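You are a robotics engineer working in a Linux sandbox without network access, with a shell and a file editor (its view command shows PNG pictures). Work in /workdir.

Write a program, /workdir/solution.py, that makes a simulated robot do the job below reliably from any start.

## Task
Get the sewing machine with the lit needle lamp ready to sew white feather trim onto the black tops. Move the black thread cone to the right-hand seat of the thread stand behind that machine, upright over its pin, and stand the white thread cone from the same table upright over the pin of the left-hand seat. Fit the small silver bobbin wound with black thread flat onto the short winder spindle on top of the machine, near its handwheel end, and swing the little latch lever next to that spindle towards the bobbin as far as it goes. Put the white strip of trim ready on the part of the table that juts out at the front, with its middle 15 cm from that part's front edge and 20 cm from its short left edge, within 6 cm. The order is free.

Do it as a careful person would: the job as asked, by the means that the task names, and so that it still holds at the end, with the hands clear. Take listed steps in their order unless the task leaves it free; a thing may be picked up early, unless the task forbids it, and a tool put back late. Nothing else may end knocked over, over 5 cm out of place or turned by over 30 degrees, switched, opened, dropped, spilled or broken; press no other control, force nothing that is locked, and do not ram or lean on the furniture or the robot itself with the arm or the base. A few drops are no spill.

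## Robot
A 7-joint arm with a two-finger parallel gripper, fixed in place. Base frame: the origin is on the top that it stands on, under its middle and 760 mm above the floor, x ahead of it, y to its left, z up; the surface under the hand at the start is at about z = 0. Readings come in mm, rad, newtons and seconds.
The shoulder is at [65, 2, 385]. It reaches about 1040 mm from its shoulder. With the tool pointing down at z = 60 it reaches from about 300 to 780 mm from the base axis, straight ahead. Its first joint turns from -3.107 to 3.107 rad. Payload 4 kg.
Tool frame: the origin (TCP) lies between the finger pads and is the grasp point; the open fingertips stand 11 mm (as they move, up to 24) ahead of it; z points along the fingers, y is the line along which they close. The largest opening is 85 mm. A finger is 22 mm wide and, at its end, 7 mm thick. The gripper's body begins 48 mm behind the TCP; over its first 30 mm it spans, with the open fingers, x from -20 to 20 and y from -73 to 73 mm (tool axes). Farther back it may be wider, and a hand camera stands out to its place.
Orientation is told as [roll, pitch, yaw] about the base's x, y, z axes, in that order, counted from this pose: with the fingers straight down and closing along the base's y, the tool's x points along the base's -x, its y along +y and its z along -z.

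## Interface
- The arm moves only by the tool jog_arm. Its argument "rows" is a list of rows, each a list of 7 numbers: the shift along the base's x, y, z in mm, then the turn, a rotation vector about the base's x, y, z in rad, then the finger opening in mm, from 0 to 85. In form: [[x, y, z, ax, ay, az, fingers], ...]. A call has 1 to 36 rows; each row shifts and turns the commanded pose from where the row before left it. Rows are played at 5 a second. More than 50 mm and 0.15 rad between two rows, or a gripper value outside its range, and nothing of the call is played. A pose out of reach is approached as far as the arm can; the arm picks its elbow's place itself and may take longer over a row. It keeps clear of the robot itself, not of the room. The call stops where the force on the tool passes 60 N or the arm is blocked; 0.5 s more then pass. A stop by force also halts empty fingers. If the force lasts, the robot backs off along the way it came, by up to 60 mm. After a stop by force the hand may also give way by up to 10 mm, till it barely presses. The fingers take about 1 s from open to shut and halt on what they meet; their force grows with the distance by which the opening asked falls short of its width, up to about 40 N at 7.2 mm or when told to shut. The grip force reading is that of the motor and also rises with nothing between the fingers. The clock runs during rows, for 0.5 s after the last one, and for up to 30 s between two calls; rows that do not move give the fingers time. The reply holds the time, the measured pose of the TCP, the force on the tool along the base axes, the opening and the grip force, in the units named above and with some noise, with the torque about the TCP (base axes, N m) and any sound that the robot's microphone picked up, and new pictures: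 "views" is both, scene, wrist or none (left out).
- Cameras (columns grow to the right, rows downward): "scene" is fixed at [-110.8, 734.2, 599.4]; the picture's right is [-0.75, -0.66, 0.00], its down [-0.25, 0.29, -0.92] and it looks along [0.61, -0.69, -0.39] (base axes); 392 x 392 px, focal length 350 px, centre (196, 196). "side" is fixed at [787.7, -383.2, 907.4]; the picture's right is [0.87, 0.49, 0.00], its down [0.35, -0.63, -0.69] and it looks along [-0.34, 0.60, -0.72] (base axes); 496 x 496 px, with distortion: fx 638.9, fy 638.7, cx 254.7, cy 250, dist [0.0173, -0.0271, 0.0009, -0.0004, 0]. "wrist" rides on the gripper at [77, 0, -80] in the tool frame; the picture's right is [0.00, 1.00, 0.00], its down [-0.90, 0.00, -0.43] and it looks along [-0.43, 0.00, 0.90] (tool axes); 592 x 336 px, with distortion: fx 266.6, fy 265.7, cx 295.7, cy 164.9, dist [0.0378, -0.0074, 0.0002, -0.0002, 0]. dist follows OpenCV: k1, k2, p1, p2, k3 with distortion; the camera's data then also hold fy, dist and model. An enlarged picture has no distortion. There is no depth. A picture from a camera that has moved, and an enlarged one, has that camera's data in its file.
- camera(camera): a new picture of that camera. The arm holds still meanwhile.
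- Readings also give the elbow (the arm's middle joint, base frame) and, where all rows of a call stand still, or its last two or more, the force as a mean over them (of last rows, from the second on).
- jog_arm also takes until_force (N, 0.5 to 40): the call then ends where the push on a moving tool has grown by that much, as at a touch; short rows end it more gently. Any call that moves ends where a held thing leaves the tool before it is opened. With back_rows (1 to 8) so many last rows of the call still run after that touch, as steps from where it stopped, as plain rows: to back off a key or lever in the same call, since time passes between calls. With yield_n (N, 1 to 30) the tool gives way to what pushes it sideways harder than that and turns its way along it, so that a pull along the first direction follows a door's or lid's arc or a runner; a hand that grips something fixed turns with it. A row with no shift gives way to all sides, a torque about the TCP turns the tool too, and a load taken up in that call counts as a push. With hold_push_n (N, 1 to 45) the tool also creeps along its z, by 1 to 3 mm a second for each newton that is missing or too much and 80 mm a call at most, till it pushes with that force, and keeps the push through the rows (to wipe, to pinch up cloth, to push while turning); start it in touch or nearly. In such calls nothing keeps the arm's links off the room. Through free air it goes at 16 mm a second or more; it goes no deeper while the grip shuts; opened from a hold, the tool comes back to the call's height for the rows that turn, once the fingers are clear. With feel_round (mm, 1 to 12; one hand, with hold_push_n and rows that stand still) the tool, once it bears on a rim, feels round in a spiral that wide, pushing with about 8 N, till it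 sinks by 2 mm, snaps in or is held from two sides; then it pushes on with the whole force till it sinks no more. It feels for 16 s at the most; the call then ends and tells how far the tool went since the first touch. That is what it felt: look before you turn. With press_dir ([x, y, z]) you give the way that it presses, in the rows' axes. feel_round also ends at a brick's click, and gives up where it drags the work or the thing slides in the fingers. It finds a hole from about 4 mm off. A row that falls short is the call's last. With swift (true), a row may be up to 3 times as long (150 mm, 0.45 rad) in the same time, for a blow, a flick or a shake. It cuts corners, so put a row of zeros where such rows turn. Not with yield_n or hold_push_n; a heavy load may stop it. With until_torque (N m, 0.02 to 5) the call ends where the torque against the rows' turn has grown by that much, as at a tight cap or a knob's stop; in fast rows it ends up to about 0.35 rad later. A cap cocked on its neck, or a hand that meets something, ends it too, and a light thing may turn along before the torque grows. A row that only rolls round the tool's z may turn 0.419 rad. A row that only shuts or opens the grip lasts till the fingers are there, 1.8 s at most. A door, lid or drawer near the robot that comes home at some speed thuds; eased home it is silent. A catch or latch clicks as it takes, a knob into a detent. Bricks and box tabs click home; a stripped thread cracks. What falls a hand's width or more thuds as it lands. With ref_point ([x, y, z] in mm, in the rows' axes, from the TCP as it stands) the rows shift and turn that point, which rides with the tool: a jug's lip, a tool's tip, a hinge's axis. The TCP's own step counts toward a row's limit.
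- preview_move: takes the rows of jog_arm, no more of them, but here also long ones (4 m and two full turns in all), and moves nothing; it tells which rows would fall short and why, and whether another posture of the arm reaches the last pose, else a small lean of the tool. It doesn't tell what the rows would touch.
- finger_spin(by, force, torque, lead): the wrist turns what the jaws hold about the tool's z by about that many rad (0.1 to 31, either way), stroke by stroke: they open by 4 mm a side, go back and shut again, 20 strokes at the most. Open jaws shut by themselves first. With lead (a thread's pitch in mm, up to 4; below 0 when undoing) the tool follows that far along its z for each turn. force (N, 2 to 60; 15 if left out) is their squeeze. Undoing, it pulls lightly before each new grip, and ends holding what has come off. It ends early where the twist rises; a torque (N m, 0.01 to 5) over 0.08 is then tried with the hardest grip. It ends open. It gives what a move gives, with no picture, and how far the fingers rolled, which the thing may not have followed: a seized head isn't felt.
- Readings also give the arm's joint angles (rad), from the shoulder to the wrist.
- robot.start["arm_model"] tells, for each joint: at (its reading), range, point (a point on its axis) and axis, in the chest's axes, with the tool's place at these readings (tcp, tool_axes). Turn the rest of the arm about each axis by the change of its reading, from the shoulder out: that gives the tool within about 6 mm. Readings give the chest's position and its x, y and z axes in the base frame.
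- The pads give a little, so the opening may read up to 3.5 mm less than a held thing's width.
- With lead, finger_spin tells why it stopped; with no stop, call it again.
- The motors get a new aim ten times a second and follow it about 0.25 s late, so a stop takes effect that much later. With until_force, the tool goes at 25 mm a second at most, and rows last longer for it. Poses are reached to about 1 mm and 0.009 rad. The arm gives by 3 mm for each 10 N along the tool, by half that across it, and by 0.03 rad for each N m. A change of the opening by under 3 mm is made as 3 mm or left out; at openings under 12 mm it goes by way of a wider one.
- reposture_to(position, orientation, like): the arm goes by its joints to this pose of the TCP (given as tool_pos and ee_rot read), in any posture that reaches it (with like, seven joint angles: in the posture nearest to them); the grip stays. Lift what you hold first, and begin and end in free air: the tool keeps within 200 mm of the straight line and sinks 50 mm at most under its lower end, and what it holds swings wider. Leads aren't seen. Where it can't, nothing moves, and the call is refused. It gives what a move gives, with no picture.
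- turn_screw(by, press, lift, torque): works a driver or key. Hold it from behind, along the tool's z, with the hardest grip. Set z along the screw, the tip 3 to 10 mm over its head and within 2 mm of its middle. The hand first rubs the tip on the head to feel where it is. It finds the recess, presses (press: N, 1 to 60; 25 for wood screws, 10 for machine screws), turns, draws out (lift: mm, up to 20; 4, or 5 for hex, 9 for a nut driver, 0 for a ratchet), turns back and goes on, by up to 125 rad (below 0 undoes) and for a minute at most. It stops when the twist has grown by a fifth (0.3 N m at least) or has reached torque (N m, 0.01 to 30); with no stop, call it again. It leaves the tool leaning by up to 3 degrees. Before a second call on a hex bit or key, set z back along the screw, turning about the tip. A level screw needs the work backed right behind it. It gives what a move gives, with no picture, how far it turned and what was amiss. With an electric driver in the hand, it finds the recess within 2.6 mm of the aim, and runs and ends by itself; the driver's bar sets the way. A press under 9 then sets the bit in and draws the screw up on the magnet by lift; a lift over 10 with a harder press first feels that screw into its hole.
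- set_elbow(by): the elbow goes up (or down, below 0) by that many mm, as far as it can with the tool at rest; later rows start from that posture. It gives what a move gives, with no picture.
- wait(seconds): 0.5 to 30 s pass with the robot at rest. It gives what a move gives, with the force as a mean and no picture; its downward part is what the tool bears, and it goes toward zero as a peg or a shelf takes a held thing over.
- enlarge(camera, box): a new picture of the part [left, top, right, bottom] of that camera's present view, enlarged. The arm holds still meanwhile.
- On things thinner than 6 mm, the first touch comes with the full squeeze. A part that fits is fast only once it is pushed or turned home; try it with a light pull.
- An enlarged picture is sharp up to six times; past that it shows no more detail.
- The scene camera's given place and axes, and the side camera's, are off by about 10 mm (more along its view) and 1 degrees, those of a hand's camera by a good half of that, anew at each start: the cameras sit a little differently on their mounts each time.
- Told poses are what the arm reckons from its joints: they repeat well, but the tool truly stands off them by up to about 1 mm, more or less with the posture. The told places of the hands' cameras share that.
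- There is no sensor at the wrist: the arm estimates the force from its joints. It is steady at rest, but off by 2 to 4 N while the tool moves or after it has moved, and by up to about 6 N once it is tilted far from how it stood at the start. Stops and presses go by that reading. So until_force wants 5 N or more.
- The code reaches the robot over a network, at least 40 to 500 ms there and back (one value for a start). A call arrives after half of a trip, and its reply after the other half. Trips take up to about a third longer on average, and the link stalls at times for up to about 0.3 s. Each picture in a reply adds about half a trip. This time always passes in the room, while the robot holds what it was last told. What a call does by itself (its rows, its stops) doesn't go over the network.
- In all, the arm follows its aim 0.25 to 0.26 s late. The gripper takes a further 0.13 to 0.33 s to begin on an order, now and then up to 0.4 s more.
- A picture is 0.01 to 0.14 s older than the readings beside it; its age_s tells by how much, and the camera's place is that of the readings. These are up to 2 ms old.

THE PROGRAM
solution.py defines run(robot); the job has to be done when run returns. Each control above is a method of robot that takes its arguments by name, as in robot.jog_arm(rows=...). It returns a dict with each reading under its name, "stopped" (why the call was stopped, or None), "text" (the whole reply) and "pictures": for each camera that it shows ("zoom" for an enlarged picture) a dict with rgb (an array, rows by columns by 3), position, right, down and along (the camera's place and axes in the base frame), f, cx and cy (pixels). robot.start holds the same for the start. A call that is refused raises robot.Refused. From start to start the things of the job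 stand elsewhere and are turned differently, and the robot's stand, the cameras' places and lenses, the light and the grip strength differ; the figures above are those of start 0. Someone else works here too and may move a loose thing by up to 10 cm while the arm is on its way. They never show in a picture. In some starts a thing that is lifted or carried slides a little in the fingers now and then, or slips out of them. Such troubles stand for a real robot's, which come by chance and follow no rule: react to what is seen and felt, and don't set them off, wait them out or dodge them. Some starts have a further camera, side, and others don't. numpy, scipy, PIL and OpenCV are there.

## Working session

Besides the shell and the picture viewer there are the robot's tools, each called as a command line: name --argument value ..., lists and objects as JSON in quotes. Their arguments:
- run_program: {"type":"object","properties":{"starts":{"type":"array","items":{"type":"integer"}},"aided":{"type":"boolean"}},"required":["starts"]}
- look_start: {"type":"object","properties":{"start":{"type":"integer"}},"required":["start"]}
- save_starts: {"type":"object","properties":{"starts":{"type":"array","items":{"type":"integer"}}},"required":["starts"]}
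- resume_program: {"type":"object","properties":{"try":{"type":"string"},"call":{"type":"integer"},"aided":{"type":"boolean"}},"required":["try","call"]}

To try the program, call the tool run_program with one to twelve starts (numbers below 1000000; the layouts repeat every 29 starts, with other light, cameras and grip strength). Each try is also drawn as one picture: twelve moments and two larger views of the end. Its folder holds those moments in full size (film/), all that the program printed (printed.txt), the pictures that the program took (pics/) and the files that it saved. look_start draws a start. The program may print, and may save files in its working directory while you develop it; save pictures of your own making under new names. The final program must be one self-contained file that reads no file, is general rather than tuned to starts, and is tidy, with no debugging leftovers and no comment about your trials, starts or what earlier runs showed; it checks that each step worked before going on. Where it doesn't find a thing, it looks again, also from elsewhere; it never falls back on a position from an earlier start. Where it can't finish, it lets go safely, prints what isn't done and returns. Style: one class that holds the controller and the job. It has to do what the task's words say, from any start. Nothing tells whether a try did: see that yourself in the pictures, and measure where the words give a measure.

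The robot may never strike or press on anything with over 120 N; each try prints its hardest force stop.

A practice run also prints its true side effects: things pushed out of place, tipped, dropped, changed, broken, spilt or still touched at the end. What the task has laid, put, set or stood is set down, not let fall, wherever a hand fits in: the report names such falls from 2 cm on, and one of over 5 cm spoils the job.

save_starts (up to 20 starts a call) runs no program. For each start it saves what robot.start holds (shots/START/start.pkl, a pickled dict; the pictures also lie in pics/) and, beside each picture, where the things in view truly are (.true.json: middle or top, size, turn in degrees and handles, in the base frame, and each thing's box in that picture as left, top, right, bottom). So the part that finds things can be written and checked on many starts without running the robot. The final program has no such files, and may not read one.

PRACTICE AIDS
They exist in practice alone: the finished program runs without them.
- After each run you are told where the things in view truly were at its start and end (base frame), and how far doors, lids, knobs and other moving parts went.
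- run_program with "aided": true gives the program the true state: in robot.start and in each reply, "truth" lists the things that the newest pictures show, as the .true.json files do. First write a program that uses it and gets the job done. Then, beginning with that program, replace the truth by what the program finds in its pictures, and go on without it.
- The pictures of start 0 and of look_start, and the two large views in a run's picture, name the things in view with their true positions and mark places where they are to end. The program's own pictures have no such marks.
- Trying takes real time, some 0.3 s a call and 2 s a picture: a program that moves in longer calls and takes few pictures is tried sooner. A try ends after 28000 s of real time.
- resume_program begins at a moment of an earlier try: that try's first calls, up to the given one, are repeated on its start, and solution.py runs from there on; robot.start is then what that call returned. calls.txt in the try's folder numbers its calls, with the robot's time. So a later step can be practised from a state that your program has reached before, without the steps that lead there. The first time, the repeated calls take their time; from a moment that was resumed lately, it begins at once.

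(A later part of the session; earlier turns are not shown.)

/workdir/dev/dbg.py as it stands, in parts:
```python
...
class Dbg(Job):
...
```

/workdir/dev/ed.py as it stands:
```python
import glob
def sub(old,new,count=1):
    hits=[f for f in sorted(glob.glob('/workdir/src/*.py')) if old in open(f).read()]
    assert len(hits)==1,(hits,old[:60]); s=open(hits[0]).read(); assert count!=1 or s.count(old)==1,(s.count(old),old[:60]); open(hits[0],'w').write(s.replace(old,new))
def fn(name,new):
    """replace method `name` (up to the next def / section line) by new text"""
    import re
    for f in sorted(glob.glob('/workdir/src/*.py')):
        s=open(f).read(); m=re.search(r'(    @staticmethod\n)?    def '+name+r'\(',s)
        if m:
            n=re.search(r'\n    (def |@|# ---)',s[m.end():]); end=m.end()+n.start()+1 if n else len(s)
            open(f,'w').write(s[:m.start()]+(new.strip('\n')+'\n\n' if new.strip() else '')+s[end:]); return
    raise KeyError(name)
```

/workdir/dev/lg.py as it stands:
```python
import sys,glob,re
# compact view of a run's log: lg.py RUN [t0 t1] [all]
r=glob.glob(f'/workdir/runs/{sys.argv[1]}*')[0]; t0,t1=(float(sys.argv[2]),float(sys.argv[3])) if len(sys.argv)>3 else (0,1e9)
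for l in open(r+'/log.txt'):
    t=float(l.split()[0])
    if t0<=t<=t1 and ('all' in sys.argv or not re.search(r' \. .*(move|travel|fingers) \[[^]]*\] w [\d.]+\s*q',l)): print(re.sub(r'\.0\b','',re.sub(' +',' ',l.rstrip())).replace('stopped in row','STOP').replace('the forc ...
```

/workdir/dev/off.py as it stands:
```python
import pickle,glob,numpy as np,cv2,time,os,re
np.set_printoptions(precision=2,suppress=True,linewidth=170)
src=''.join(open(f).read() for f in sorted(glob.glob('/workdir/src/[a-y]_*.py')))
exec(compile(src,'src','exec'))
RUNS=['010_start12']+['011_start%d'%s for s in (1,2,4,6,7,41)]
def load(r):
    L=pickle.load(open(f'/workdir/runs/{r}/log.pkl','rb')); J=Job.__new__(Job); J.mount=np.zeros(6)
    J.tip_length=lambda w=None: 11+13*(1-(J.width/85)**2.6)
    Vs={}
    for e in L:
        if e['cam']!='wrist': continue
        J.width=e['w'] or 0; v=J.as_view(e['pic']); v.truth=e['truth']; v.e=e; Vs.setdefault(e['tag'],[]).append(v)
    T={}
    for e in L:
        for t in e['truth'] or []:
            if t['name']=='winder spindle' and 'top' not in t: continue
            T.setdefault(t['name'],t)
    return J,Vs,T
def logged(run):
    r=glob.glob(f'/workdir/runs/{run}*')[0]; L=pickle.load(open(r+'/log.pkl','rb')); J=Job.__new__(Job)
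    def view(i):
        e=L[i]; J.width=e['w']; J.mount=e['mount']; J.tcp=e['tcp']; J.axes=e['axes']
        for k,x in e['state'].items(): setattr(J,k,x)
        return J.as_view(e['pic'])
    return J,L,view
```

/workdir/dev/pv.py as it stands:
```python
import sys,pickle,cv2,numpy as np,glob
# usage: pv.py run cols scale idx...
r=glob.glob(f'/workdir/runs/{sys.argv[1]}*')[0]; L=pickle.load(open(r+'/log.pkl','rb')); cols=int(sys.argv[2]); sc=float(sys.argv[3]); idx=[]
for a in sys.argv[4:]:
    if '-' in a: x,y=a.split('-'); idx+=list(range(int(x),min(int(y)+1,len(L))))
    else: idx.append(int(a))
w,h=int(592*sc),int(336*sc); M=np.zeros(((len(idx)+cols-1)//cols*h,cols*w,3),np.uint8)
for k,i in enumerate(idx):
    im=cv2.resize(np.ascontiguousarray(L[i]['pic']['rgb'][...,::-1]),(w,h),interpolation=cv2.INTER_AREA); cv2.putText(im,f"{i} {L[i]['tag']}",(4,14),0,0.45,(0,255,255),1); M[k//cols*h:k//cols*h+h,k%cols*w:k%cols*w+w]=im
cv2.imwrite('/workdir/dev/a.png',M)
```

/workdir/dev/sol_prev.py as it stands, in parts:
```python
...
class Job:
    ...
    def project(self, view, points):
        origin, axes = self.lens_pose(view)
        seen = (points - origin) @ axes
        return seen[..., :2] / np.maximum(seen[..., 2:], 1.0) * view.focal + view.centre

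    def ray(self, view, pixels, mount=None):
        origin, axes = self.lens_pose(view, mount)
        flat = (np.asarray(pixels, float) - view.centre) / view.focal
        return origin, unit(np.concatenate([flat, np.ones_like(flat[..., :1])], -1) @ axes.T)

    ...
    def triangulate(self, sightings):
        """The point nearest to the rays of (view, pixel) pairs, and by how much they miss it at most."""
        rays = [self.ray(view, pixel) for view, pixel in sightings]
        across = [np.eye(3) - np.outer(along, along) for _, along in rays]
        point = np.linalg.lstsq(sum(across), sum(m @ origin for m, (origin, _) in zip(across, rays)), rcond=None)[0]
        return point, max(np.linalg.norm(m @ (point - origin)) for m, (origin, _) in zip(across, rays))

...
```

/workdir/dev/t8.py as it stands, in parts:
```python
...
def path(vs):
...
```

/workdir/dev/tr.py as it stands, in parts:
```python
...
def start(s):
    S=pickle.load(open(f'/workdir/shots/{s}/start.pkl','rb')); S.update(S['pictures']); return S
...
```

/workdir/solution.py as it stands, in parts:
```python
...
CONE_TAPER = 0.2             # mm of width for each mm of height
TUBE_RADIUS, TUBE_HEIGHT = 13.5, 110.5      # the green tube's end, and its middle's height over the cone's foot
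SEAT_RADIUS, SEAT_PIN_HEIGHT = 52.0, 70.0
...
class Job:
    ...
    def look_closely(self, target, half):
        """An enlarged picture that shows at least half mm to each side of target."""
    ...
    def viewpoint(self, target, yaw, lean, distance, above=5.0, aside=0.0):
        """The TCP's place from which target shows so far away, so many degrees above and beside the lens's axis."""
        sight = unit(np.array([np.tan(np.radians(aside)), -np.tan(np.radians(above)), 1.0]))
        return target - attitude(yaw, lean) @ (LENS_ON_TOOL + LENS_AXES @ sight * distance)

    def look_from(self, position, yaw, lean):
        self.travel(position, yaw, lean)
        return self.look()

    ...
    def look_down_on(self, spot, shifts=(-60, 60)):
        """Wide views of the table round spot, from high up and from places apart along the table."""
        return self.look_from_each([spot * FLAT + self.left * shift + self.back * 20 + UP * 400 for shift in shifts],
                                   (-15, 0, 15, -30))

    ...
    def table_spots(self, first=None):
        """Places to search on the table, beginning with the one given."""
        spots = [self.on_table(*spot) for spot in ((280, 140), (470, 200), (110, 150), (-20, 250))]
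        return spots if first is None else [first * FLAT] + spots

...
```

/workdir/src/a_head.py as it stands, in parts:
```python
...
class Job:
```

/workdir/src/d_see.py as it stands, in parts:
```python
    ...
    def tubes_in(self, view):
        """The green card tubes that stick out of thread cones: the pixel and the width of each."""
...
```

```bash
cd /workdir; python dev/lg.py 023_start14 0 175 all | cut -c1-200 | sed -n '30,120p'
```

```text
 32.7 . calibrate_on_winder move [646.2, 273, 306.6] w 85.2 q 1.1 1 1.1 1 -0.4 1.3 -1.1
 32.7 PIC 9 calibrate_on_winder
 32.7 = adjust_mount 0.3
 37.2 . _run_code take_posture [391.1, 240.6, 519.8] w 85.2 q 1.5 0.3 0.7 1.3 0.3 1.6 -1.6
 47.8 . _run_code take_posture [390.2, 240.6, 519.7] w 85.2 q 0.7 0.2 0.1 1.2 -0 1.7 1.8
 49.1 . travel move [390.4, 240.1, 520.1] w 85.2 q 0.5 0.3 0.2 1.2 -0.4 1.8 2
 49.1 PIC 10 find_table
 49.1 = table_in [-44.99, [487.37, 658.07, -0]]
 52.6 . travel move [624.9, 137.3, 487] w 85.2 q 0.7 0.5 0.3 1.1 0.4 1.4 1.9
 52.6 PIC 11 look_from_each
 54.4 . travel move [554.5, 68.1, 486.5] w 85.2 q 0.7 0.3 0.3 1.4 0.4 1.2 1.9
 54.4 PIC 12 look_from_each
 54.4 = sweep_for_rings [[0.8, [584.02, -68.25, 258]], [0.51, [724.02, 34.25, 258]]]
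 54.4 = cones_in [{'tube': [724.22, 32.66, 369.53], 'colour': 'black'}]
 56.9 . travel move [495.5, -43.1, 438.3] w 85.2 q 0.4 0.1 0.4 1.7 0.2 1.1 2.2
 56.9 PIC 13 measure_seat
 58.5 . travel move [560.5, 20.4, 437.2] w 85.2 q 0.5 0.3 0.4 1.5 0.2 1.2 2.2
 58.5 PIC 14 measure_seat
 58.5 = cones_in []
 58.5 = seat_in [583.25, -66.9, 259.75]
 60.4 . travel move [711.5, 98.5, 449.5] w 82.4 q 0.5 0.7 0.4 0.9 0.2 1.3 2.1
 60.4 PIC 15 look_at_cone
 62.7 . travel move [658.6, 44.4, 450.6] w 82.4 q 0.5 0.5 0.4 1.2 0.2 1.2 2.1
 62.7 PIC 16 look_at_cone
 62.7 = cones_in [{'tube': [723.52, 33.09, 370.41], 'colour': 'black'}]
 64.2 . pick_cone move [723.4, 33.1, 409.3] w 82.4 [('thread', [725, 32, 318], 0)] q 0.4 0.7 0.4 1 0.2 1.2 2.1
 64.2 PIC 17 pick_cone
 68.3 . pick_cone touch [723.9, 34, 337.5] w 82.4 [('thread', [725, 32, 318], 0)] q 0.5 0.7 0.4 1.2 0.2 1 2.1
 70.7 . grasp fingers [723.5, 33.6, 337.5] w 56.8 [('thread', [725, 32, 318], 0)] q 0.5 0.7 0.4 1.2 0.2 1 2.1
 72.2 . seat_cone move [723.8, 33, 431.3] w 56.8 [('thread', [724, 32, 411], 1)] q 0.4 0.7 0.4 1 0.2 1.2 2.2
 74.3 . seat_cone move [652.6, 103.9, 432.2] w 56.8 [('thread', [654, 102, 412], 0)] q 0.6 0.6 0.4 1.2 0.3 1.2 2
 76 . seat_cone move [511.9, 4.2, 431.4] w 56.8 [('thread', [513, 3, 411], 0)] q 0.7 0.1 0.4 1.8 0.5 1 1.9
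 77.3 . seat_cone move [584, -67.9, 432.5] w 56.8 [('thread', [585, -69, 412], 0)] q 0.5 0.3 0.5 1.6 0.3 0.9 2.2
 78.2 . seat_cone move [582.9, -66.3, 419] w 56.8 [('thread', [584, -68, 399], 0)] q 0.5 0.3 0.5 1.6 0.3 0.9 2.2
 83.5 . seat_cone touch [583, -67.2, 337.8] w 56.8 STOP 23: force [('thread', [584, -69, 318], 0)] q 0.5 0.4 0.5 1.8 0.3 0.7 2.1
 85.2 . release fingers [583.9, -66.4, 337.7] w 78 [('thread', [584, -68, 318], 0)] q 0.5 0.4 0.5 1.8 0.3 0.7 2.1
 87.3 . seat_cone move [582.8, -66.3, 408.5] w 78 [('thread', [584, -68, 318], 0)] q 0.5 0.3 0.5 1.7 0.3 0.9 2.2
 88.9 . travel move [571.4, -0.7, 450.6] w 82 q 0.6 0.3 0.5 1.6 0.3 1.1 2.1
 88.9 PIC 18 look_at_cone
 90.4 . travel move [517, -55.5, 450.8] w 82 q 0.6 0.1 0.5 1.7 0.4 1 2.1
 90.4 PIC 19 look_at_cone
 90.4 = cones_in [{'tube': [582.41, -66.72, 370.97], 'colour': 'black'}]
 92.2 . travel move [636.2, 57.6, 438.9] w 82 q 0.5 0.5 0.4 1.1 0.1 1.3 2.2
 92.2 PIC 20 measure_seat
 94.5 . travel move [699.6, 120.6, 440.8] w 82 q 0.5 0.7 0.4 0.7 0 1.5 2.2
 94.5 PIC 21 measure_seat
 94.5 = cones_in []
 94.5 = seat_in [724.71, 32.4, 260.32]
 97.4 . travel move [359.2, 304.8, 399.9] w 82 q 0.8 0.3 0.2 1.5 -0.3 1.4 1.9
 97.4 PIC 22 look_from_each
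 99 . travel move [445.8, 389.4, 399.1] w 82 q 0.8 0.6 0.2 1.1 -0.4 1.5 1.8
 99 PIC 23 look_from_each
 99 = cones_in []
 102.4 . travel move [268.2, 127.5, 400.5] w 82 q 0.6 -0.1 0.3 2 -0.2 1.4 2.2
 102.4 PIC 24 look_from_each
 104.8 . travel move [352.6, 212.3, 399.5] w 82 q 0.6 0.2 0.2 1.7 -0.3 1.4 2.1
 104.8 PIC 25 look_from_each
 104.8 = cones_in []
 107.1 . travel move [487.2, 418.1, 400.3] w 82 q 0.7 0.8 0.2 0.8 -0.4 1.7 1.8
 107.1 PIC 26 look_from_each
 107.1 = cones_in []
 107.1 = cones_in []
 110.5 . travel move [625.9, 139.3, 486.6] w 82 q 0.8 0.5 0.6 1.1 0.2 1.3 2
 110.5 PIC 27 look_from_each
 112.8 . travel move [555.5, 67, 487] w 82 q 0.9 0.3 0.6 1.5 0.4 1.2 1.9
 112.8 PIC 28 look_from_each
 112.8 = cones_in [{'tube': [583.58, -68.53, 368.81], 'colour': 'black'}]
 114.2 . clear_hand fingers [555.4, 67.1, 486.7] w 84.8 q 0.9 0.3 0.6 1.5 0.4 1.2 1.9
 115.8 . _run_code clear_hand [555.1, 67.7, 567.3] w 84.8 q 0.8 0.3 0.6 1.2 0.3 1.4 2.1
 116.9 . clear_hand fingers [555, 67.2, 567] w 84.8 q 0.8 0.3 0.6 1.2 0.3 1.4 2.1
 119.3 . travel move [359.6, 305.8, 399.4] w 84.8 q 0.9 0.3 0.4 1.5 -0.4 1.4 1.9
 119.3 PIC 29 look_from_each
 121 . travel move [445.6, 388.6, 399.9] w 84.8 q 0.8 0.6 0.4 1.1 -0.5 1.6 1.9
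 121 PIC 30 look_from_each
 121 = cones_in []
 123.7 . travel move [267.9, 127.4, 400.1] w 84.8 q 0.7 -0.1 0.4 2 -0.2 1.4 2.1
 123.7 PIC 31 look_from_each
 126.2 . travel move [352.7, 212.3, 400.2] w 84.8 q 0.8 0.2 0.5 1.7 -0.3 1.4 2.1
 126.2 PIC 32 look_from_each
 126.2 = cones_in []
 128.6 . travel move [487.5, 417.5, 400.1] w 84.8 q 0.8 0.8 0.4 0.8 -0.5 1.7 1.8
 128.6 PIC 33 look_from_each
 128.6 = cones_in []
 128.6 = cones_in []
 132.1 . travel move [626.4, 139.7, 485.8] w 84.8 q 0.9 0.6 0.7 1.1 0.1 1.3 2
 132.1 PIC 34 look_from_each
 133.8 . travel move [554.1, 68.3, 486.5] w 84.8 q 1 0.3 0.8 1.5 0.3 1.2 2
 133.8 PIC 35 look_from_each
 133.8 = cones_in [{'tube': [583.8, -70.2, 367.94], 'colour': 'black'}]
 136 . clear_hand fingers [553.6, 67.4, 488] w 84.8 q 1 0.3 0.8 1.5 0.3 1.2 2
 137.5 . _run_code clear_hand [553.8, 67.4, 567.6] w 84.8 q 1 0.3 0.8 1.2 0.3 1.4 2.1
```

View /workdir/runs/023_start14/film.png

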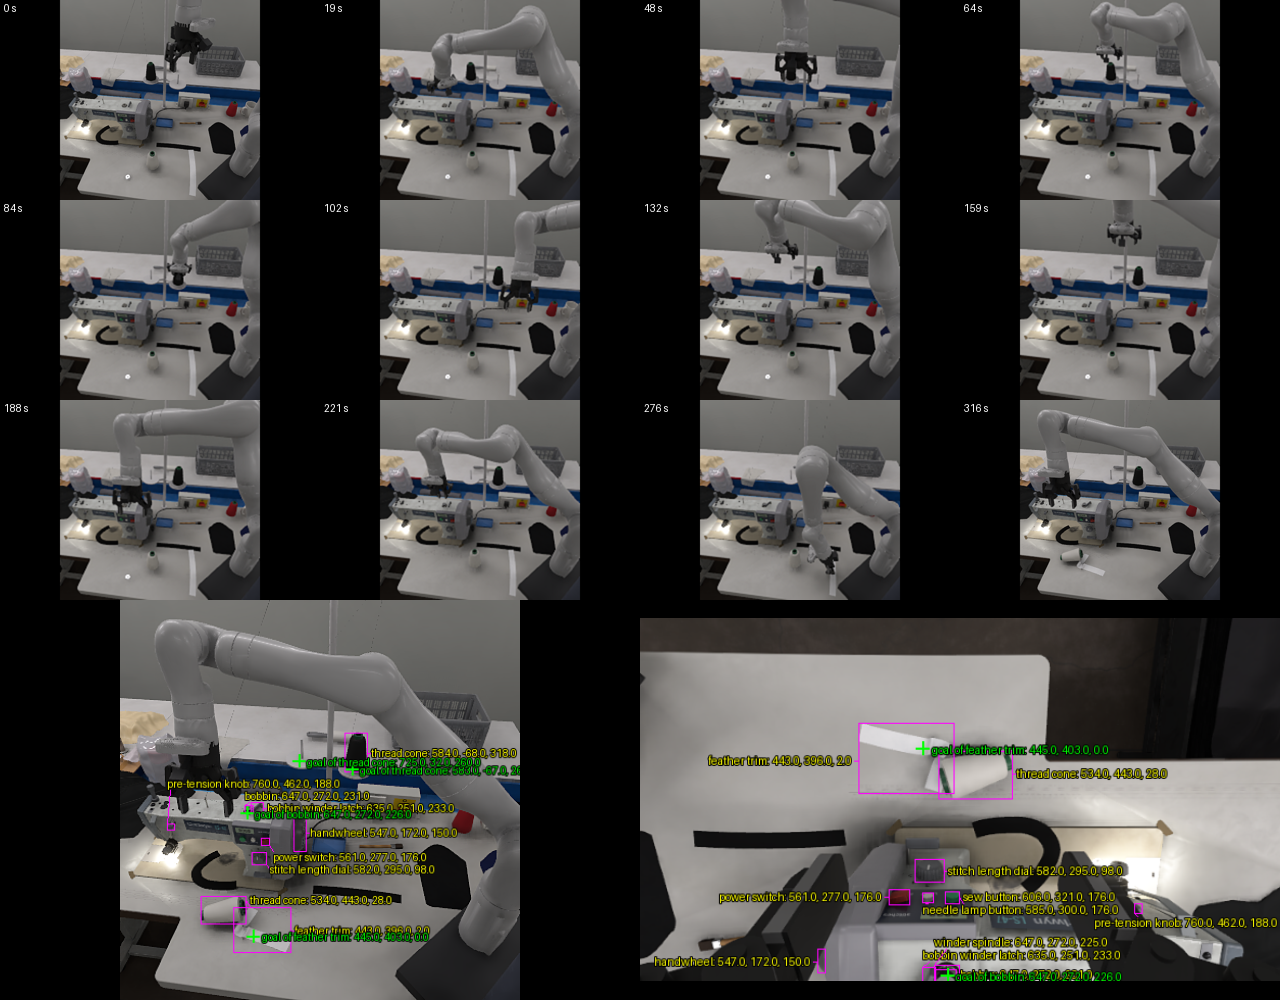

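```bash
cd /workdir; python dev/pv.py 023_start14 2 1.0 22-25; cd dev; cat > t20.py <<'E'
from off import *
J,L,view=logged('023_start14')
for i in (22,23,24,25,15,16):
    v=view(i); print(i,[(t.pixel,round(t.angle,3)) for t in J.tubes_in(v)])
    p=J.project(v,np.array([365,289,112.]) if i>20 else np.array([725,32,372.])); print(' proj',p)
    x,y=p.round().astype(int)
    if 0<x<590 and 0<y<330:
        c=v.rgb[max(y-20,0):y+20,max(x-20,0):x+20]; cv2.imwrite(f'c{i}.png',cv2.resize(c[...,::-1],None,fx=8,fy=8,interpolation=cv2.INTER_NEAREST))
        c=c.reshape(-1,3); g=c[:,1]-c[:,0]; print(c[np.argsort(-g)[[0,10,30,60,100]]])
E
python t20.py
```

```text
22 [(array([289.45, 158.94]), np.float64(0.043))]
 proj [289.44 163.95]
[[58. 87. 64.]
 [58. 86. 62.]
 [59. 83. 61.]
 [61. 82. 61.]
 [71. 89. 69.]]
23 [(array([342.67, 280.06]), np.float64(0.045)), (array([205.2 , 163.06]), np.float64(0.052))]
 proj [205.51 164.45]
[[58.28 94.59 66.28]
 [58.44 92.44 65.75]
 [48.39 79.25 54.61]
 [47.88 76.12 53.84]
 [43.25 68.08 46.76]]
24 [(array([419.02, 123.04]), np.float64(0.049))]
 proj [419.45 123.75]
[[ 76.57 113.35  83.38]
 [ 72.84 107.12  79.21]
 [ 71.72 103.35  76.6 ]
 [ 54.31  83.49  59.27]
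 [ 61.91  88.34  64.58]]
25 [(array([333.57, 120.32]), np.float64(0.048))]
 proj [336.96 121.36]
[[61.28 92.03 66.34]
 [62.73 92.13 66.42]
 [69.78 96.05 71.31]
 [71.07 95.18 71.31]
 [76.1  96.69 73.54]]
15 [(array([241.07, 166.56]), np.float64(0.13))]
 proj [241.63 169.68]
[[ 55.03 101.    67.03]
 [ 53.23  97.68  65.05]
 [ 57.   100.03  67.03]
 [ 51.75  93.62  63.62]
 [ 52.38  92.5   62.5 ]]
16 [(array([343.41, 163.11]), np.float64(0.131))]
 proj [343.66 166.3 ]
[[ 61.88 108.62  73.75]
 [ 61.72 106.62  73.72]
 [ 62.06 106.    74.  ]
 [ 60.91 103.88  71.88]
 [ 61.97 103.03  72.97]][ WARN:0@0.403] global loadsave.cpp:1063 imwrite_ Unsupported depth image for selected encoder is fallbacked to CV_8U.
```

View /workdir/dev/a.png

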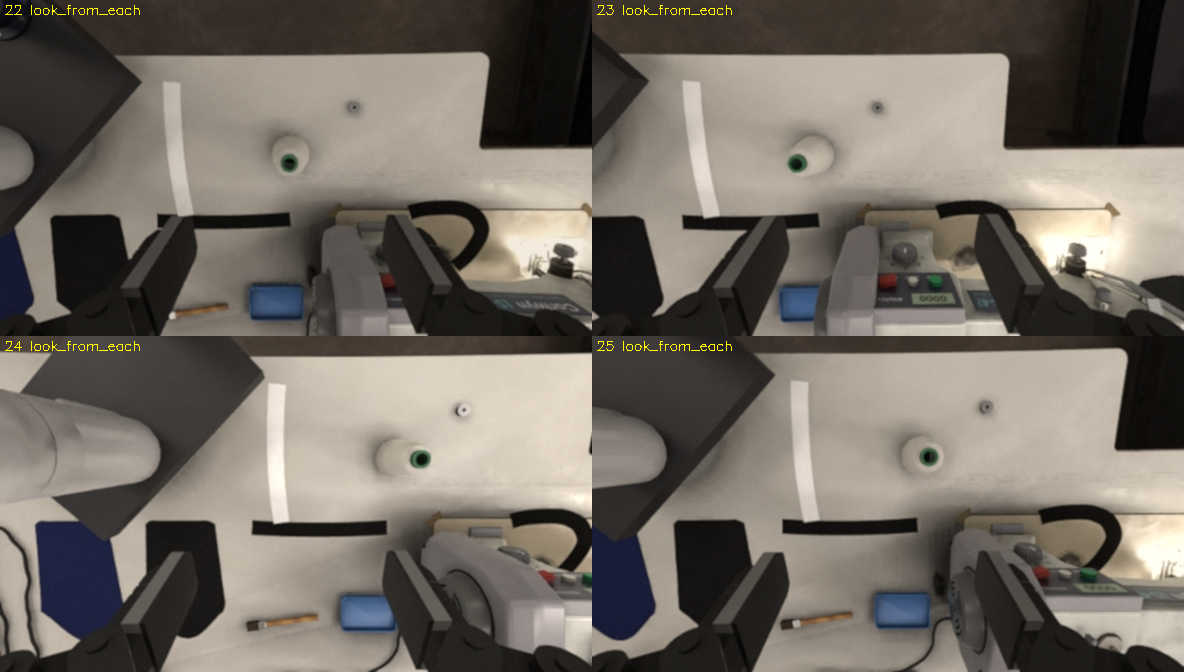

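```bash
cd /workdir/dev; cat > t21.py <<'E'
from off import *
for s in range(40):
    d=pickle.load(open(f'/workdir/shots/{s}/start.pkl','rb')); rgb=d['pictures']['wrist']['rgb'].astype(np.float32); g=rgb.mean(2)
    m=(g>np.percentile(g,60))&(g<np.percentile(g,95)); c=np.median(rgb[m],0)
    noise=np.median(np.abs(g-cv2.blur(g,(3,3)))[m]); 
    print(s,c.round(),(c/c.mean()).round(2),'n%.2f'%noise,end=' | ' if s%2==0 else '\n')
E
python t21.py
```

```text
0 [152. 152. 154.] [1.   1.   1.01] n0.44 | 1 [175. 173. 172.] [1.01 1.   0.99] n0.63
2 [161. 157. 157.] [1.02 0.99 0.99] n0.93 | 3 [148. 148. 149.] [1. 1. 1.] n0.41
4 [160. 158. 158.] [1.01 1.   1.  ] n0.89 | 5 [172. 166. 167.] [1.02 0.99 0.99] n0.59
6 [139. 130. 127.] [1.05 0.98 0.96] n0.44 | 7 [173. 164. 157.] [1.05 1.   0.95] n0.56
8 [166. 161. 157.] [1.03 1.   0.97] n0.89 | 9 [147. 139. 134.] [1.05 0.99 0.96] n0.70
10 [153. 150. 150.] [1.01 0.99 0.99] n1.22 | 11 [156. 151. 148.] [1.03 1.   0.98] n0.56
12 [174. 170. 169.] [1.02 0.99 0.99] n0.74 | 13 [155. 147. 144.] [1.04 0.99 0.97] n0.44
14 [177. 167. 155.] [1.06 1.   0.93] n0.56 | 15 [151. 149. 149.] [1.01 1.   1.  ] n1.22
16 [157. 154. 153.] [1.02 1.   0.99] n0.41 | 17 [160. 153. 147.] [1.04 1.   0.96] n1.15
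18 [176. 173. 172.] [1.01 1.   0.99] n1.19 | 19 [166. 165. 166.] [1. 1. 1.] n0.44
20 [159. 167. 170.] [0.96 1.01 1.03] n0.85 | 21 [203. 198. 196.] [1.02 0.99 0.98] n0.81
22 [180. 175. 175.] [1.02 0.99 0.99] n0.41 | 23 [164. 158. 154.] [1.03 1.   0.97] n0.56
24 [171. 170. 170.] [1. 1. 1.] n0.59 | 25 [176. 176. 179.] [0.99 0.99 1.01] n0.70
26 [152. 143. 137.] [1.06 0.99 0.95] n0.41 | 27 [144. 140. 142.] [1.01 0.99 1.  ] n1.11
28 [182. 179. 181.] [1.01 0.99 1.  ] n0.63 | 29 [150. 140. 136.] [1.06 0.99 0.96] n1.41
30 [162. 158. 156.] [1.02 1.   0.98] n0.52 | 31 [172. 170. 172.] [1.   0.99 1.  ] n1.37
32 [160. 159. 159.] [1. 1. 1.] n1.11 | 33 [161. 161. 164.] [0.99 0.99 1.01] n0.85
34 [177. 168. 162.] [1.05 0.99 0.96] n0.44 | 35 [159. 158. 158.] [1. 1. 1.] n0.41
36 [171. 165. 163.] [1.03 0.99 0.98] n0.89 | 37 [151. 151. 155.] [0.99 0.99 1.02] n0.70
38 [165. 159. 158.] [1.03 0.99 0.98] n0.48 | 39 [183. 174. 169.] [1.04 0.99 0.96] n1.19
```

```bash
cd /workdir/dev; cat > t22.py <<'E'
from off import *
import sys
old=Job.tubes_in
def tubes_in(self, view):
    rgb = cv2.GaussianBlur(view.rgb, (0, 0), 0.7)
    red, green, blue = (rgb / np.median(rgb[view.grey >= np.percentile(view.grey, 70)], 0)).transpose(2, 0, 1)
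    greenness = green - np.maximum(red, blue)
    peak = cv2.dilate(greenness, np.ones((9, 9)))
    mask = (greenness > np.maximum(0.35 * peak, 0.035)).astype(np.uint8)
    blocked = cv2.dilate((view.free < 0.99).astype(np.uint8), np.ones((3, 3)), borderValue=1, borderType=cv2.BORDER_CONSTANT)
    tubes = []
    for outline in cv2.findContours(cv2.morphologyEx(mask, cv2.MORPH_CLOSE, np.ones((3, 3))), cv2.RETR_EXTERNAL, cv2.CHAIN_APPROX_NONE)[0]:
        moments = cv2.moments(cv2.convexHull(outline)); columns, rows = outline[:, 0].T
        if moments["m00"] > 25 and peak[rows, columns].max()>0.07 and not blocked[rows, columns].any():
            pixel = np.array([moments["m10"], moments["m01"]]) / moments["m00"]
            rays = self.ray(view, outline[:, 0])[1]
            tubes.append(SimpleNamespace(pixel=pixel, angle=np.linalg.norm(rays[:, None] - rays, axis=2).max(), peak=peak[rows, columns].max()))
    return tubes
def pairs(J,a,b):
    out=[]
    for x,y in itertools.product(J.tubes_in(a),J.tubes_in(b)):
        t,m=J.triangulate([(a,x.pixel),(b,y.pixel)]); w=np.array([x.angle,y.angle])*np.linalg.norm(t-[a.origin,b.origin],axis=1)/27
        if m<4 and (abs(t[2]-110)<15 or abs(t[2]-370)<15): out.append((t,m,w,min(getattr(x,'peak',0),getattr(y,'peak',0))))
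    return out
S={}
for r in sorted(glob.glob('/workdir/runs/02[123]_*')):
    r=os.path.basename(r); J,L,view=logged(r); i=0
    while i<len(L)-1:
        if L[i]['tag'] in('look_at_cone','look_from_each') and L[i+1]['tag']==L[i]['tag'] and L[i]['state']['winder'] is not None:
            a,b=view(i),view(i+1)
            for nm,f in (('old',old),('new',tubes_in)):
                Job.tubes_in=f
                for t,m,w,p in pairs(J,a,b): S.setdefault((L[i]['tag'],t[2]>200,nm),[]).append([t[2],m,w.min(),w.max(),p])
            i+=2
        else: i+=1
for k in sorted(S):
    a=np.array(S[k]); print(k,len(a),'z %.1f+-%.1f'%(a[:,0].mean(),a[:,0].std()),'miss max %.1f'%a[:,1].max(),'w',np.percentile(a[:,2],[0,5,50]),np.percentile(a[:,3],[50,95,100]),'peak',np.percentile(a[:,4],[0,50]))
E
python t22.py
```

```text
('look_at_cone', np.False_, 'new') 27 z 111.5+-0.8 miss max 0.2 w [0.84 0.87 1.03] [1.04 1.14 1.15] peak [0.1  0.14]
('look_at_cone', np.False_, 'old') 29 z 111.5+-1.2 miss max 0.5 w [0.69 0.71 0.92] [0.93 1.05 1.05] peak [0. 0.]
('look_at_cone', np.True_, 'new') 52 z 371.3+-0.6 miss max 0.4 w [0.95 0.98 1.04] [1.05 1.15 1.16] peak [0.13 0.14]
('look_at_cone', np.True_, 'old') 52 z 371.0+-0.7 miss max 0.4 w [0.87 0.9  0.97] [0.99 1.1  1.11] peak [0. 0.]
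('look_from_each', np.False_, 'new') 29 z 112.1+-1.5 miss max 0.5 w [1.02 1.02 1.05] [1.06 1.09 1.12] peak [0.1  0.11]
('look_from_each', np.False_, 'old') 28 z 112.0+-4.7 miss max 2.9 w [0.55 0.6  0.79] [0.84 0.91 0.93] peak [0. 0.]
('look_from_each', np.True_, 'new') 16 z 370.7+-0.8 miss max 0.3 w [0.98 0.99 1.02] [1.04 1.1  1.11] peak [0.12 0.13]
('look_from_each', np.True_, 'old') 16 z 369.8+-0.9 miss max 0.3 w [0.9  0.9  0.92] [0.94 1.02 1.03] peak [0. 0.]
```

```bash
cd /workdir/dev; cat >> t22.py <<'E'
print()
for r in sorted(glob.glob('/workdir/runs/02[123]_*')):
    r=os.path.basename(r); J,L,view=logged(r); i=0
    while i<len(L)-1:
        if L[i]['tag']=='look_at_cone' and L[i+1]['tag']==L[i]['tag']:
            a,b=view(i),view(i+1); Job.tubes_in=old; o=pairs(J,a,b); Job.tubes_in=tubes_in; n=pairs(J,a,b)
            if len(o)!=len(n) or (n and n[0][2].min()<0.9): print(r,i,o,n,[[(t.pixel,round(t.angle,3),round(t.peak,2)) for t in J.tubes_in(v)] for v in (a,b)])
            i+=2
        else: i+=1
E
python t22.py | tail -n +9 | sed 's/np.float..//g; s/array//g'
```

```text
022_start9 17 [(([581.42, -68.52, 371.6 ]), (0.06576869184421144), ([1.  , 1.01]), 0), (([ 371.52, -403.33,  114.08]), (0.1805002328527512), ([0.77, 0.75]), 0)] [(([581.6 , -68.36, 372.23]), (0.06552651358984625), ([1.06, 1.06]), (0.13711274))] [[(([237.35, 160.24]), (0.143), (0.14))], [(([344.16, 162.09]), (0.144), (0.14)), (([68.69, 57.96]), (0.041), (0.11))]]
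023_start17 18 [(([582.97, -69.39, 370.21]), (0.09254642248262), ([1.03, 1.03]), 0), (([ 377.1 , -384.51,  110.54]), (0.028109961246626784), ([0.76, 0.72]), 0)] [(([583.54, -69.73, 370.29]), (0.03416940308297317), ([1.1, 1.1]), (0.13618156))] [[(([238.15, 159.99]), (0.145), (0.15))], [(([347.02, 159.23]), (0.146), (0.14)), (([75.58, 50.32]), (0.043), (0.1))]]
```

```bash
cd /workdir; python dev/pv.py 022_start9 2 1.0 17 18 11 12; python - <<'E'
import json
d=json.load(open('/workdir/shots/9/pics/'+[f for f in __import__('os').listdir('/workdir/shots/9/pics') if 'scene' in f and 'true' in f][0]))
print(type(d)); 
for t in (d if isinstance(d,list) else d.get('things',d)): print({k:v for k,v in t.items() if k in('name','centre','top','size')})
E
```

```text
<class 'dict'>
{'name': 'thread cone', 'centre': [725.0, 32.0, 318.0], 'size': [68.0, 68.0, 115.0]}
{'name': 'thread stand second seat', 'top': [583.0, -67.0, 260.0], 'size': [90.0, 90.0]}
{'name': 'thread cone', 'centre': [372.0, 249.0, 58.0], 'size': [68.0, 68.0, 115.0]}
{'name': 'thread stand first seat', 'top': [725.0, 32.0, 260.0], 'size': [90.0, 90.0]}
{'name': 'bobbin', 'centre': [343.0, 401.0, 5.0], 'size': [21.0, 21.0, 9.0]}
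{'name': 'winder spindle', 'top': [647.0, 272.0, 226.0], 'size': [24.0, 24.0]}
{'name': 'bobbin winder latch', 'centre': [629.0, 248.0, 233.0]}
{'name': 'feather trim', 'centre': [212.0, 141.0, 1.0]}
{'name': 'sewing table front strip', 'top': [134.0, 120.0, 0.0], 'size': [1200.0, 250.0]}
```

View /workdir/dev/a.png

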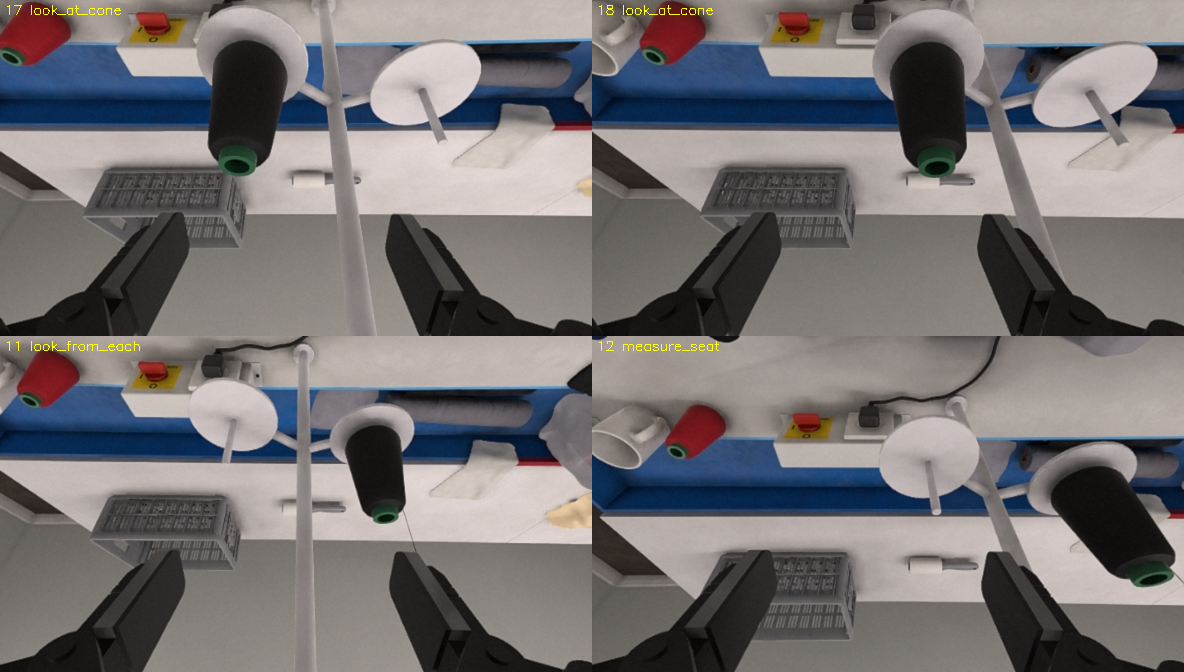

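```bash
cd /workdir/dev; python - <<'E'
from ed import *
fn('tubes_in','''
    def tubes_in(self, view):
        """The green card tubes that stick out of thread cones: the pixel of each, and the angle that it spans."""
        rgb = cv2.GaussianBlur(view.rgb, (0, 0), 0.7)
        white = np.median(rgb[view.grey >= np.percentile(view.grey, 70)], 0)
        red, green, blue = (rgb / white).transpose(2, 0, 1)
        greenness = green - np.maximum(red, blue)
        peak = cv2.dilate(greenness, np.ones((9, 9)))
        mask = (greenness > np.maximum(0.35 * peak, 0.035)).astype(np.uint8)
        blocked = cv2.dilate((view.free < 0.99).astype(np.uint8), np.ones((3, 3)), borderValue=1,
                             borderType=cv2.BORDER_CONSTANT)
        tubes = []
        for outline in cv2.findContours(cv2.morphologyEx(mask, cv2.MORPH_CLOSE, np.ones((3, 3))),
                                        cv2.RETR_EXTERNAL, cv2.CHAIN_APPROX_NONE)[0]:
            moments, (columns, rows) = cv2.moments(cv2.convexHull(outline)), outline[:, 0].T
            if moments["m00"] > 25 and peak[rows, columns].max() > 0.06 and not blocked[rows, columns].any():
                pixel = np.array([moments["m10"], moments["m01"]]) / moments["m00"]
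                rays = self.ray(view, outline[:, 0])[1]
                tubes.append(SimpleNamespace(pixel=pixel, angle=np.linalg.norm(rays[:, None] - rays, axis=2).max()))
        return tubes
''')
sub("TUBE_RADIUS, TUBE_HEIGHT = 13.5, 110.5 ","TUBE_RADIUS, TUBE_HEIGHT = 14.0, 111.3 ")
E
tail -5 ../runs/023_start14/calls.txt; cat > res.py <<'E'
# dev: state restore for resumed runs
def restore(J,run,i=-1):
    L=pickle.load(open(f'/workdir/runs/{run}/log.pkl','rb')); e=L[i]
    for k,x in e['state'].items(): setattr(J,k,x)
    J.mount=e['mount']
class R:
    def __init__(s,r): s.r=r; s.start=r.camera(camera='wrist'); s.start={**r.start,**s.start}
    def __getattr__(s,k): return getattr(s.r,k)
def finish(J):
    open('log.txt','w').write('\n'.join(J.lines)+'\n'); pickle.dump(J.log,open('log.pkl','wb'))
E
cat > x1.py <<'E'
def run(robot):
    J=Dbg(R(robot)); restore(J,'023_start14')
    try:
        c=np.array([534,443,28.])
        for sp in J.table_spots()[:3]: J.look_down_on(sp)
        J.look_down_on(c,(0,)); J.look_closely(c,90)
        J.look_from(J.viewpoint(c,J.facing,-25,260,0),J.facing,-25); 
        J.look_from(J.viewpoint(c,45-25,10,260,-10),45-25,10); 
    finally: finish(J)
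E
cd ..; cat src/[a-z]_*.py dev/dbg.py dev/res.py dev/x1.py > solution.py
```

```text
198 312.2 s camera
199 314.2 s jog_arm
200 314.4 s camera
201 315.8 s jog_arm
202 316.0 s camera
```

resume_program --try "023_start14" --call 202 --aided true

```text
start 14: the program ran to its end; ended at 342 s after 19 calls; force stops 0; side effects: cone white tipped; picture: runs/024_start14/film.png
truly, at the start (base frame, mm): thread cone middle [725.0, 32.0, 318.0], turned -135.0 degrees; thread stand second seat top [583.0, -67.0, 260.0], turned -135.0 degrees; thread cone middle [365.0, 289.0, 58.0], turned 7.0 degrees; thread stand first seat top [725.0, 32.0, 260.0], turned -135.0 degrees; bobbin middle [387.0, 429.0, 5.0], turned 102.0 degrees; winder spindle top [647.0, 272.0, 226.0], turned -135.0 degrees; bobbin winder latch middle [629.0, 248.0, 233.0], turned to 0.0 degrees (shut 0.0, open 26.0); feather trim middle [212.0, 141.0, 1.0], its own corners [[114.0, 222.0, 1.0], [296.0, 46.0, 2.0], [315.0, 70.0, 1.0], [137.0, 241.0, 1.0]], 100% lying open; sewing table front strip top [134.0, 120.0, 0.0], turned -135.0 degrees
truly, at the end (base frame, mm): thread cone middle [584.0, -68.0, 318.0], turned -135.0 degrees; thread stand second seat top [583.0, -67.0, 260.0], turned -135.0 degrees; thread cone middle [534.0, 443.0, 28.0], turned -34.0 degrees; thread stand first seat top [725.0, 32.0, 260.0], turned -135.0 degrees; bobbin middle [647.0, 272.0, 231.0], turned 113.0 degrees; winder spindle top [647.0, 272.0, 226.0], turned -135.0 degrees; bobbin winder latch middle [635.0, 251.0, 233.0], turned to 26.0 degrees (shut 0.0, open 26.0); feather trim middle [443.0, 396.0, 2.0], its own corners [[361.0, 339.0, 1.0], [494.0, 360.0, 1.0], [520.0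, 373.0, 1.0], [346.0, 365.0, 1.0]], 98% lying open; sewing table front strip top [134.0, 120.0, 0.0], turned -135.0 degrees; reverse lever middle [552.0, 297.0, 56.0], turned to -0.0 degrees (shut 0.0, open 24.0); stitch length dial middle [582.0, 295.0, 98.0], turned to 0.0 degrees (shut -90.0, open 90.0); winder spindle middle [647.0, 272.0, 225.0], turned to 58.5 degrees (shut 0.0, open 360.0); handwheel middle [547.0, 172.0, 150.0], turned to 0.0 degrees (shut 0.0, open 360.0); feather trim middle [695.0, 411.0, 2.0], its own corners [[698.0, 464.0, 3.0], [596.0, 373.0, 1.0], [771.0, 353.0, 3.0], [772.0, 365.0, 3.0]], 100% lying open; pre-tension knob middle [760.0, 462.0, 188.0], turned to 90.0 degrees (shut 0.0, open 180.0); feather trim middle [366.0, 100.0, 1.0], its own corners [[445.0, 204.0, 1.0], [262.0, 22.0, 1.0], [282.0, -1.0, 1.0], [467.0, 185.0, 1.0]], 100% lying open
truly, parts that move: bobbin winder latch turns from 0 (shut) to 26 (open) degrees: 0 at the start, 0 to 26 on the way, 26 at the end; power switch turns from -14 (shut) to 14 (open) degrees: 14 at the start, 14 to 14 on the way, 14 at the end; winder spindle turns from 0 (shut) to 360 (open) degrees: 0 at the start, 0 to 58.8 on the way, 58.5 at the end; needle lamp button slides from 0 (shut) to 3 (open) mm: -0 at the start, -0 to -0 on the way, -0 at the end; handwheel turns from 0 (shut) to 360 (open) degrees: 0 at the start, 0 to 0 on the way, 0 at the end; sew button slides from 0 (shut) to 3 (open) mm: -0 at the start, -0 to -0 on the way, -0 at the end; stitch length dial turns from -90 (shut) to 90 (open) degrees: 0 at the start, 0 to 0 on the way, 0 at the end; pre-tension knob turns from 0 (shut) to 180 (open) degrees: 90 at the start, 90 to 90 on the way, 90 at the end
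```

```bash
cd /workdir; grep -c PIC runs/024_start14/log.txt; python dev/pv.py 024_start14 2 1.0 0 2 5 6 7 8
```

```text
8Traceback (most recent call last):
  File "/workdir/dev/pv.py", line 9, in <module>
    im=cv2.resize(np.ascontiguousarray(L[i]['pic']['rgb'][...,::-1]),(w,h),interpolation=cv2.INTER_AREA); cv2.putText(im,f"{i} {L[i]['tag']}",(4,14),0,0.45,(0,255,255),1); M[k//cols*h:k//cols*h+h,k%cols*w:k%cols*w+w]=im
                                       ~^^^
IndexError: list index out of range
```

View /workdir/dev/a.png

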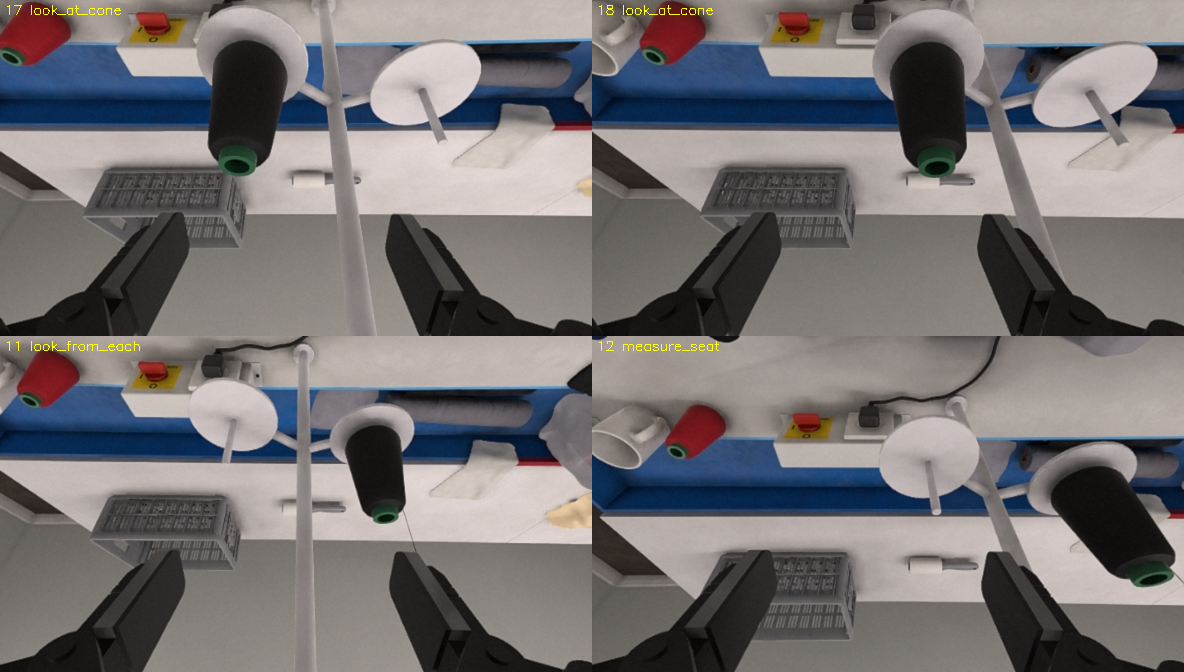

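```bash
cd /workdir; python dev/pv.py 024_start14 2 1.0 0 2 4 5 6 7
```

```text
(no output)
```

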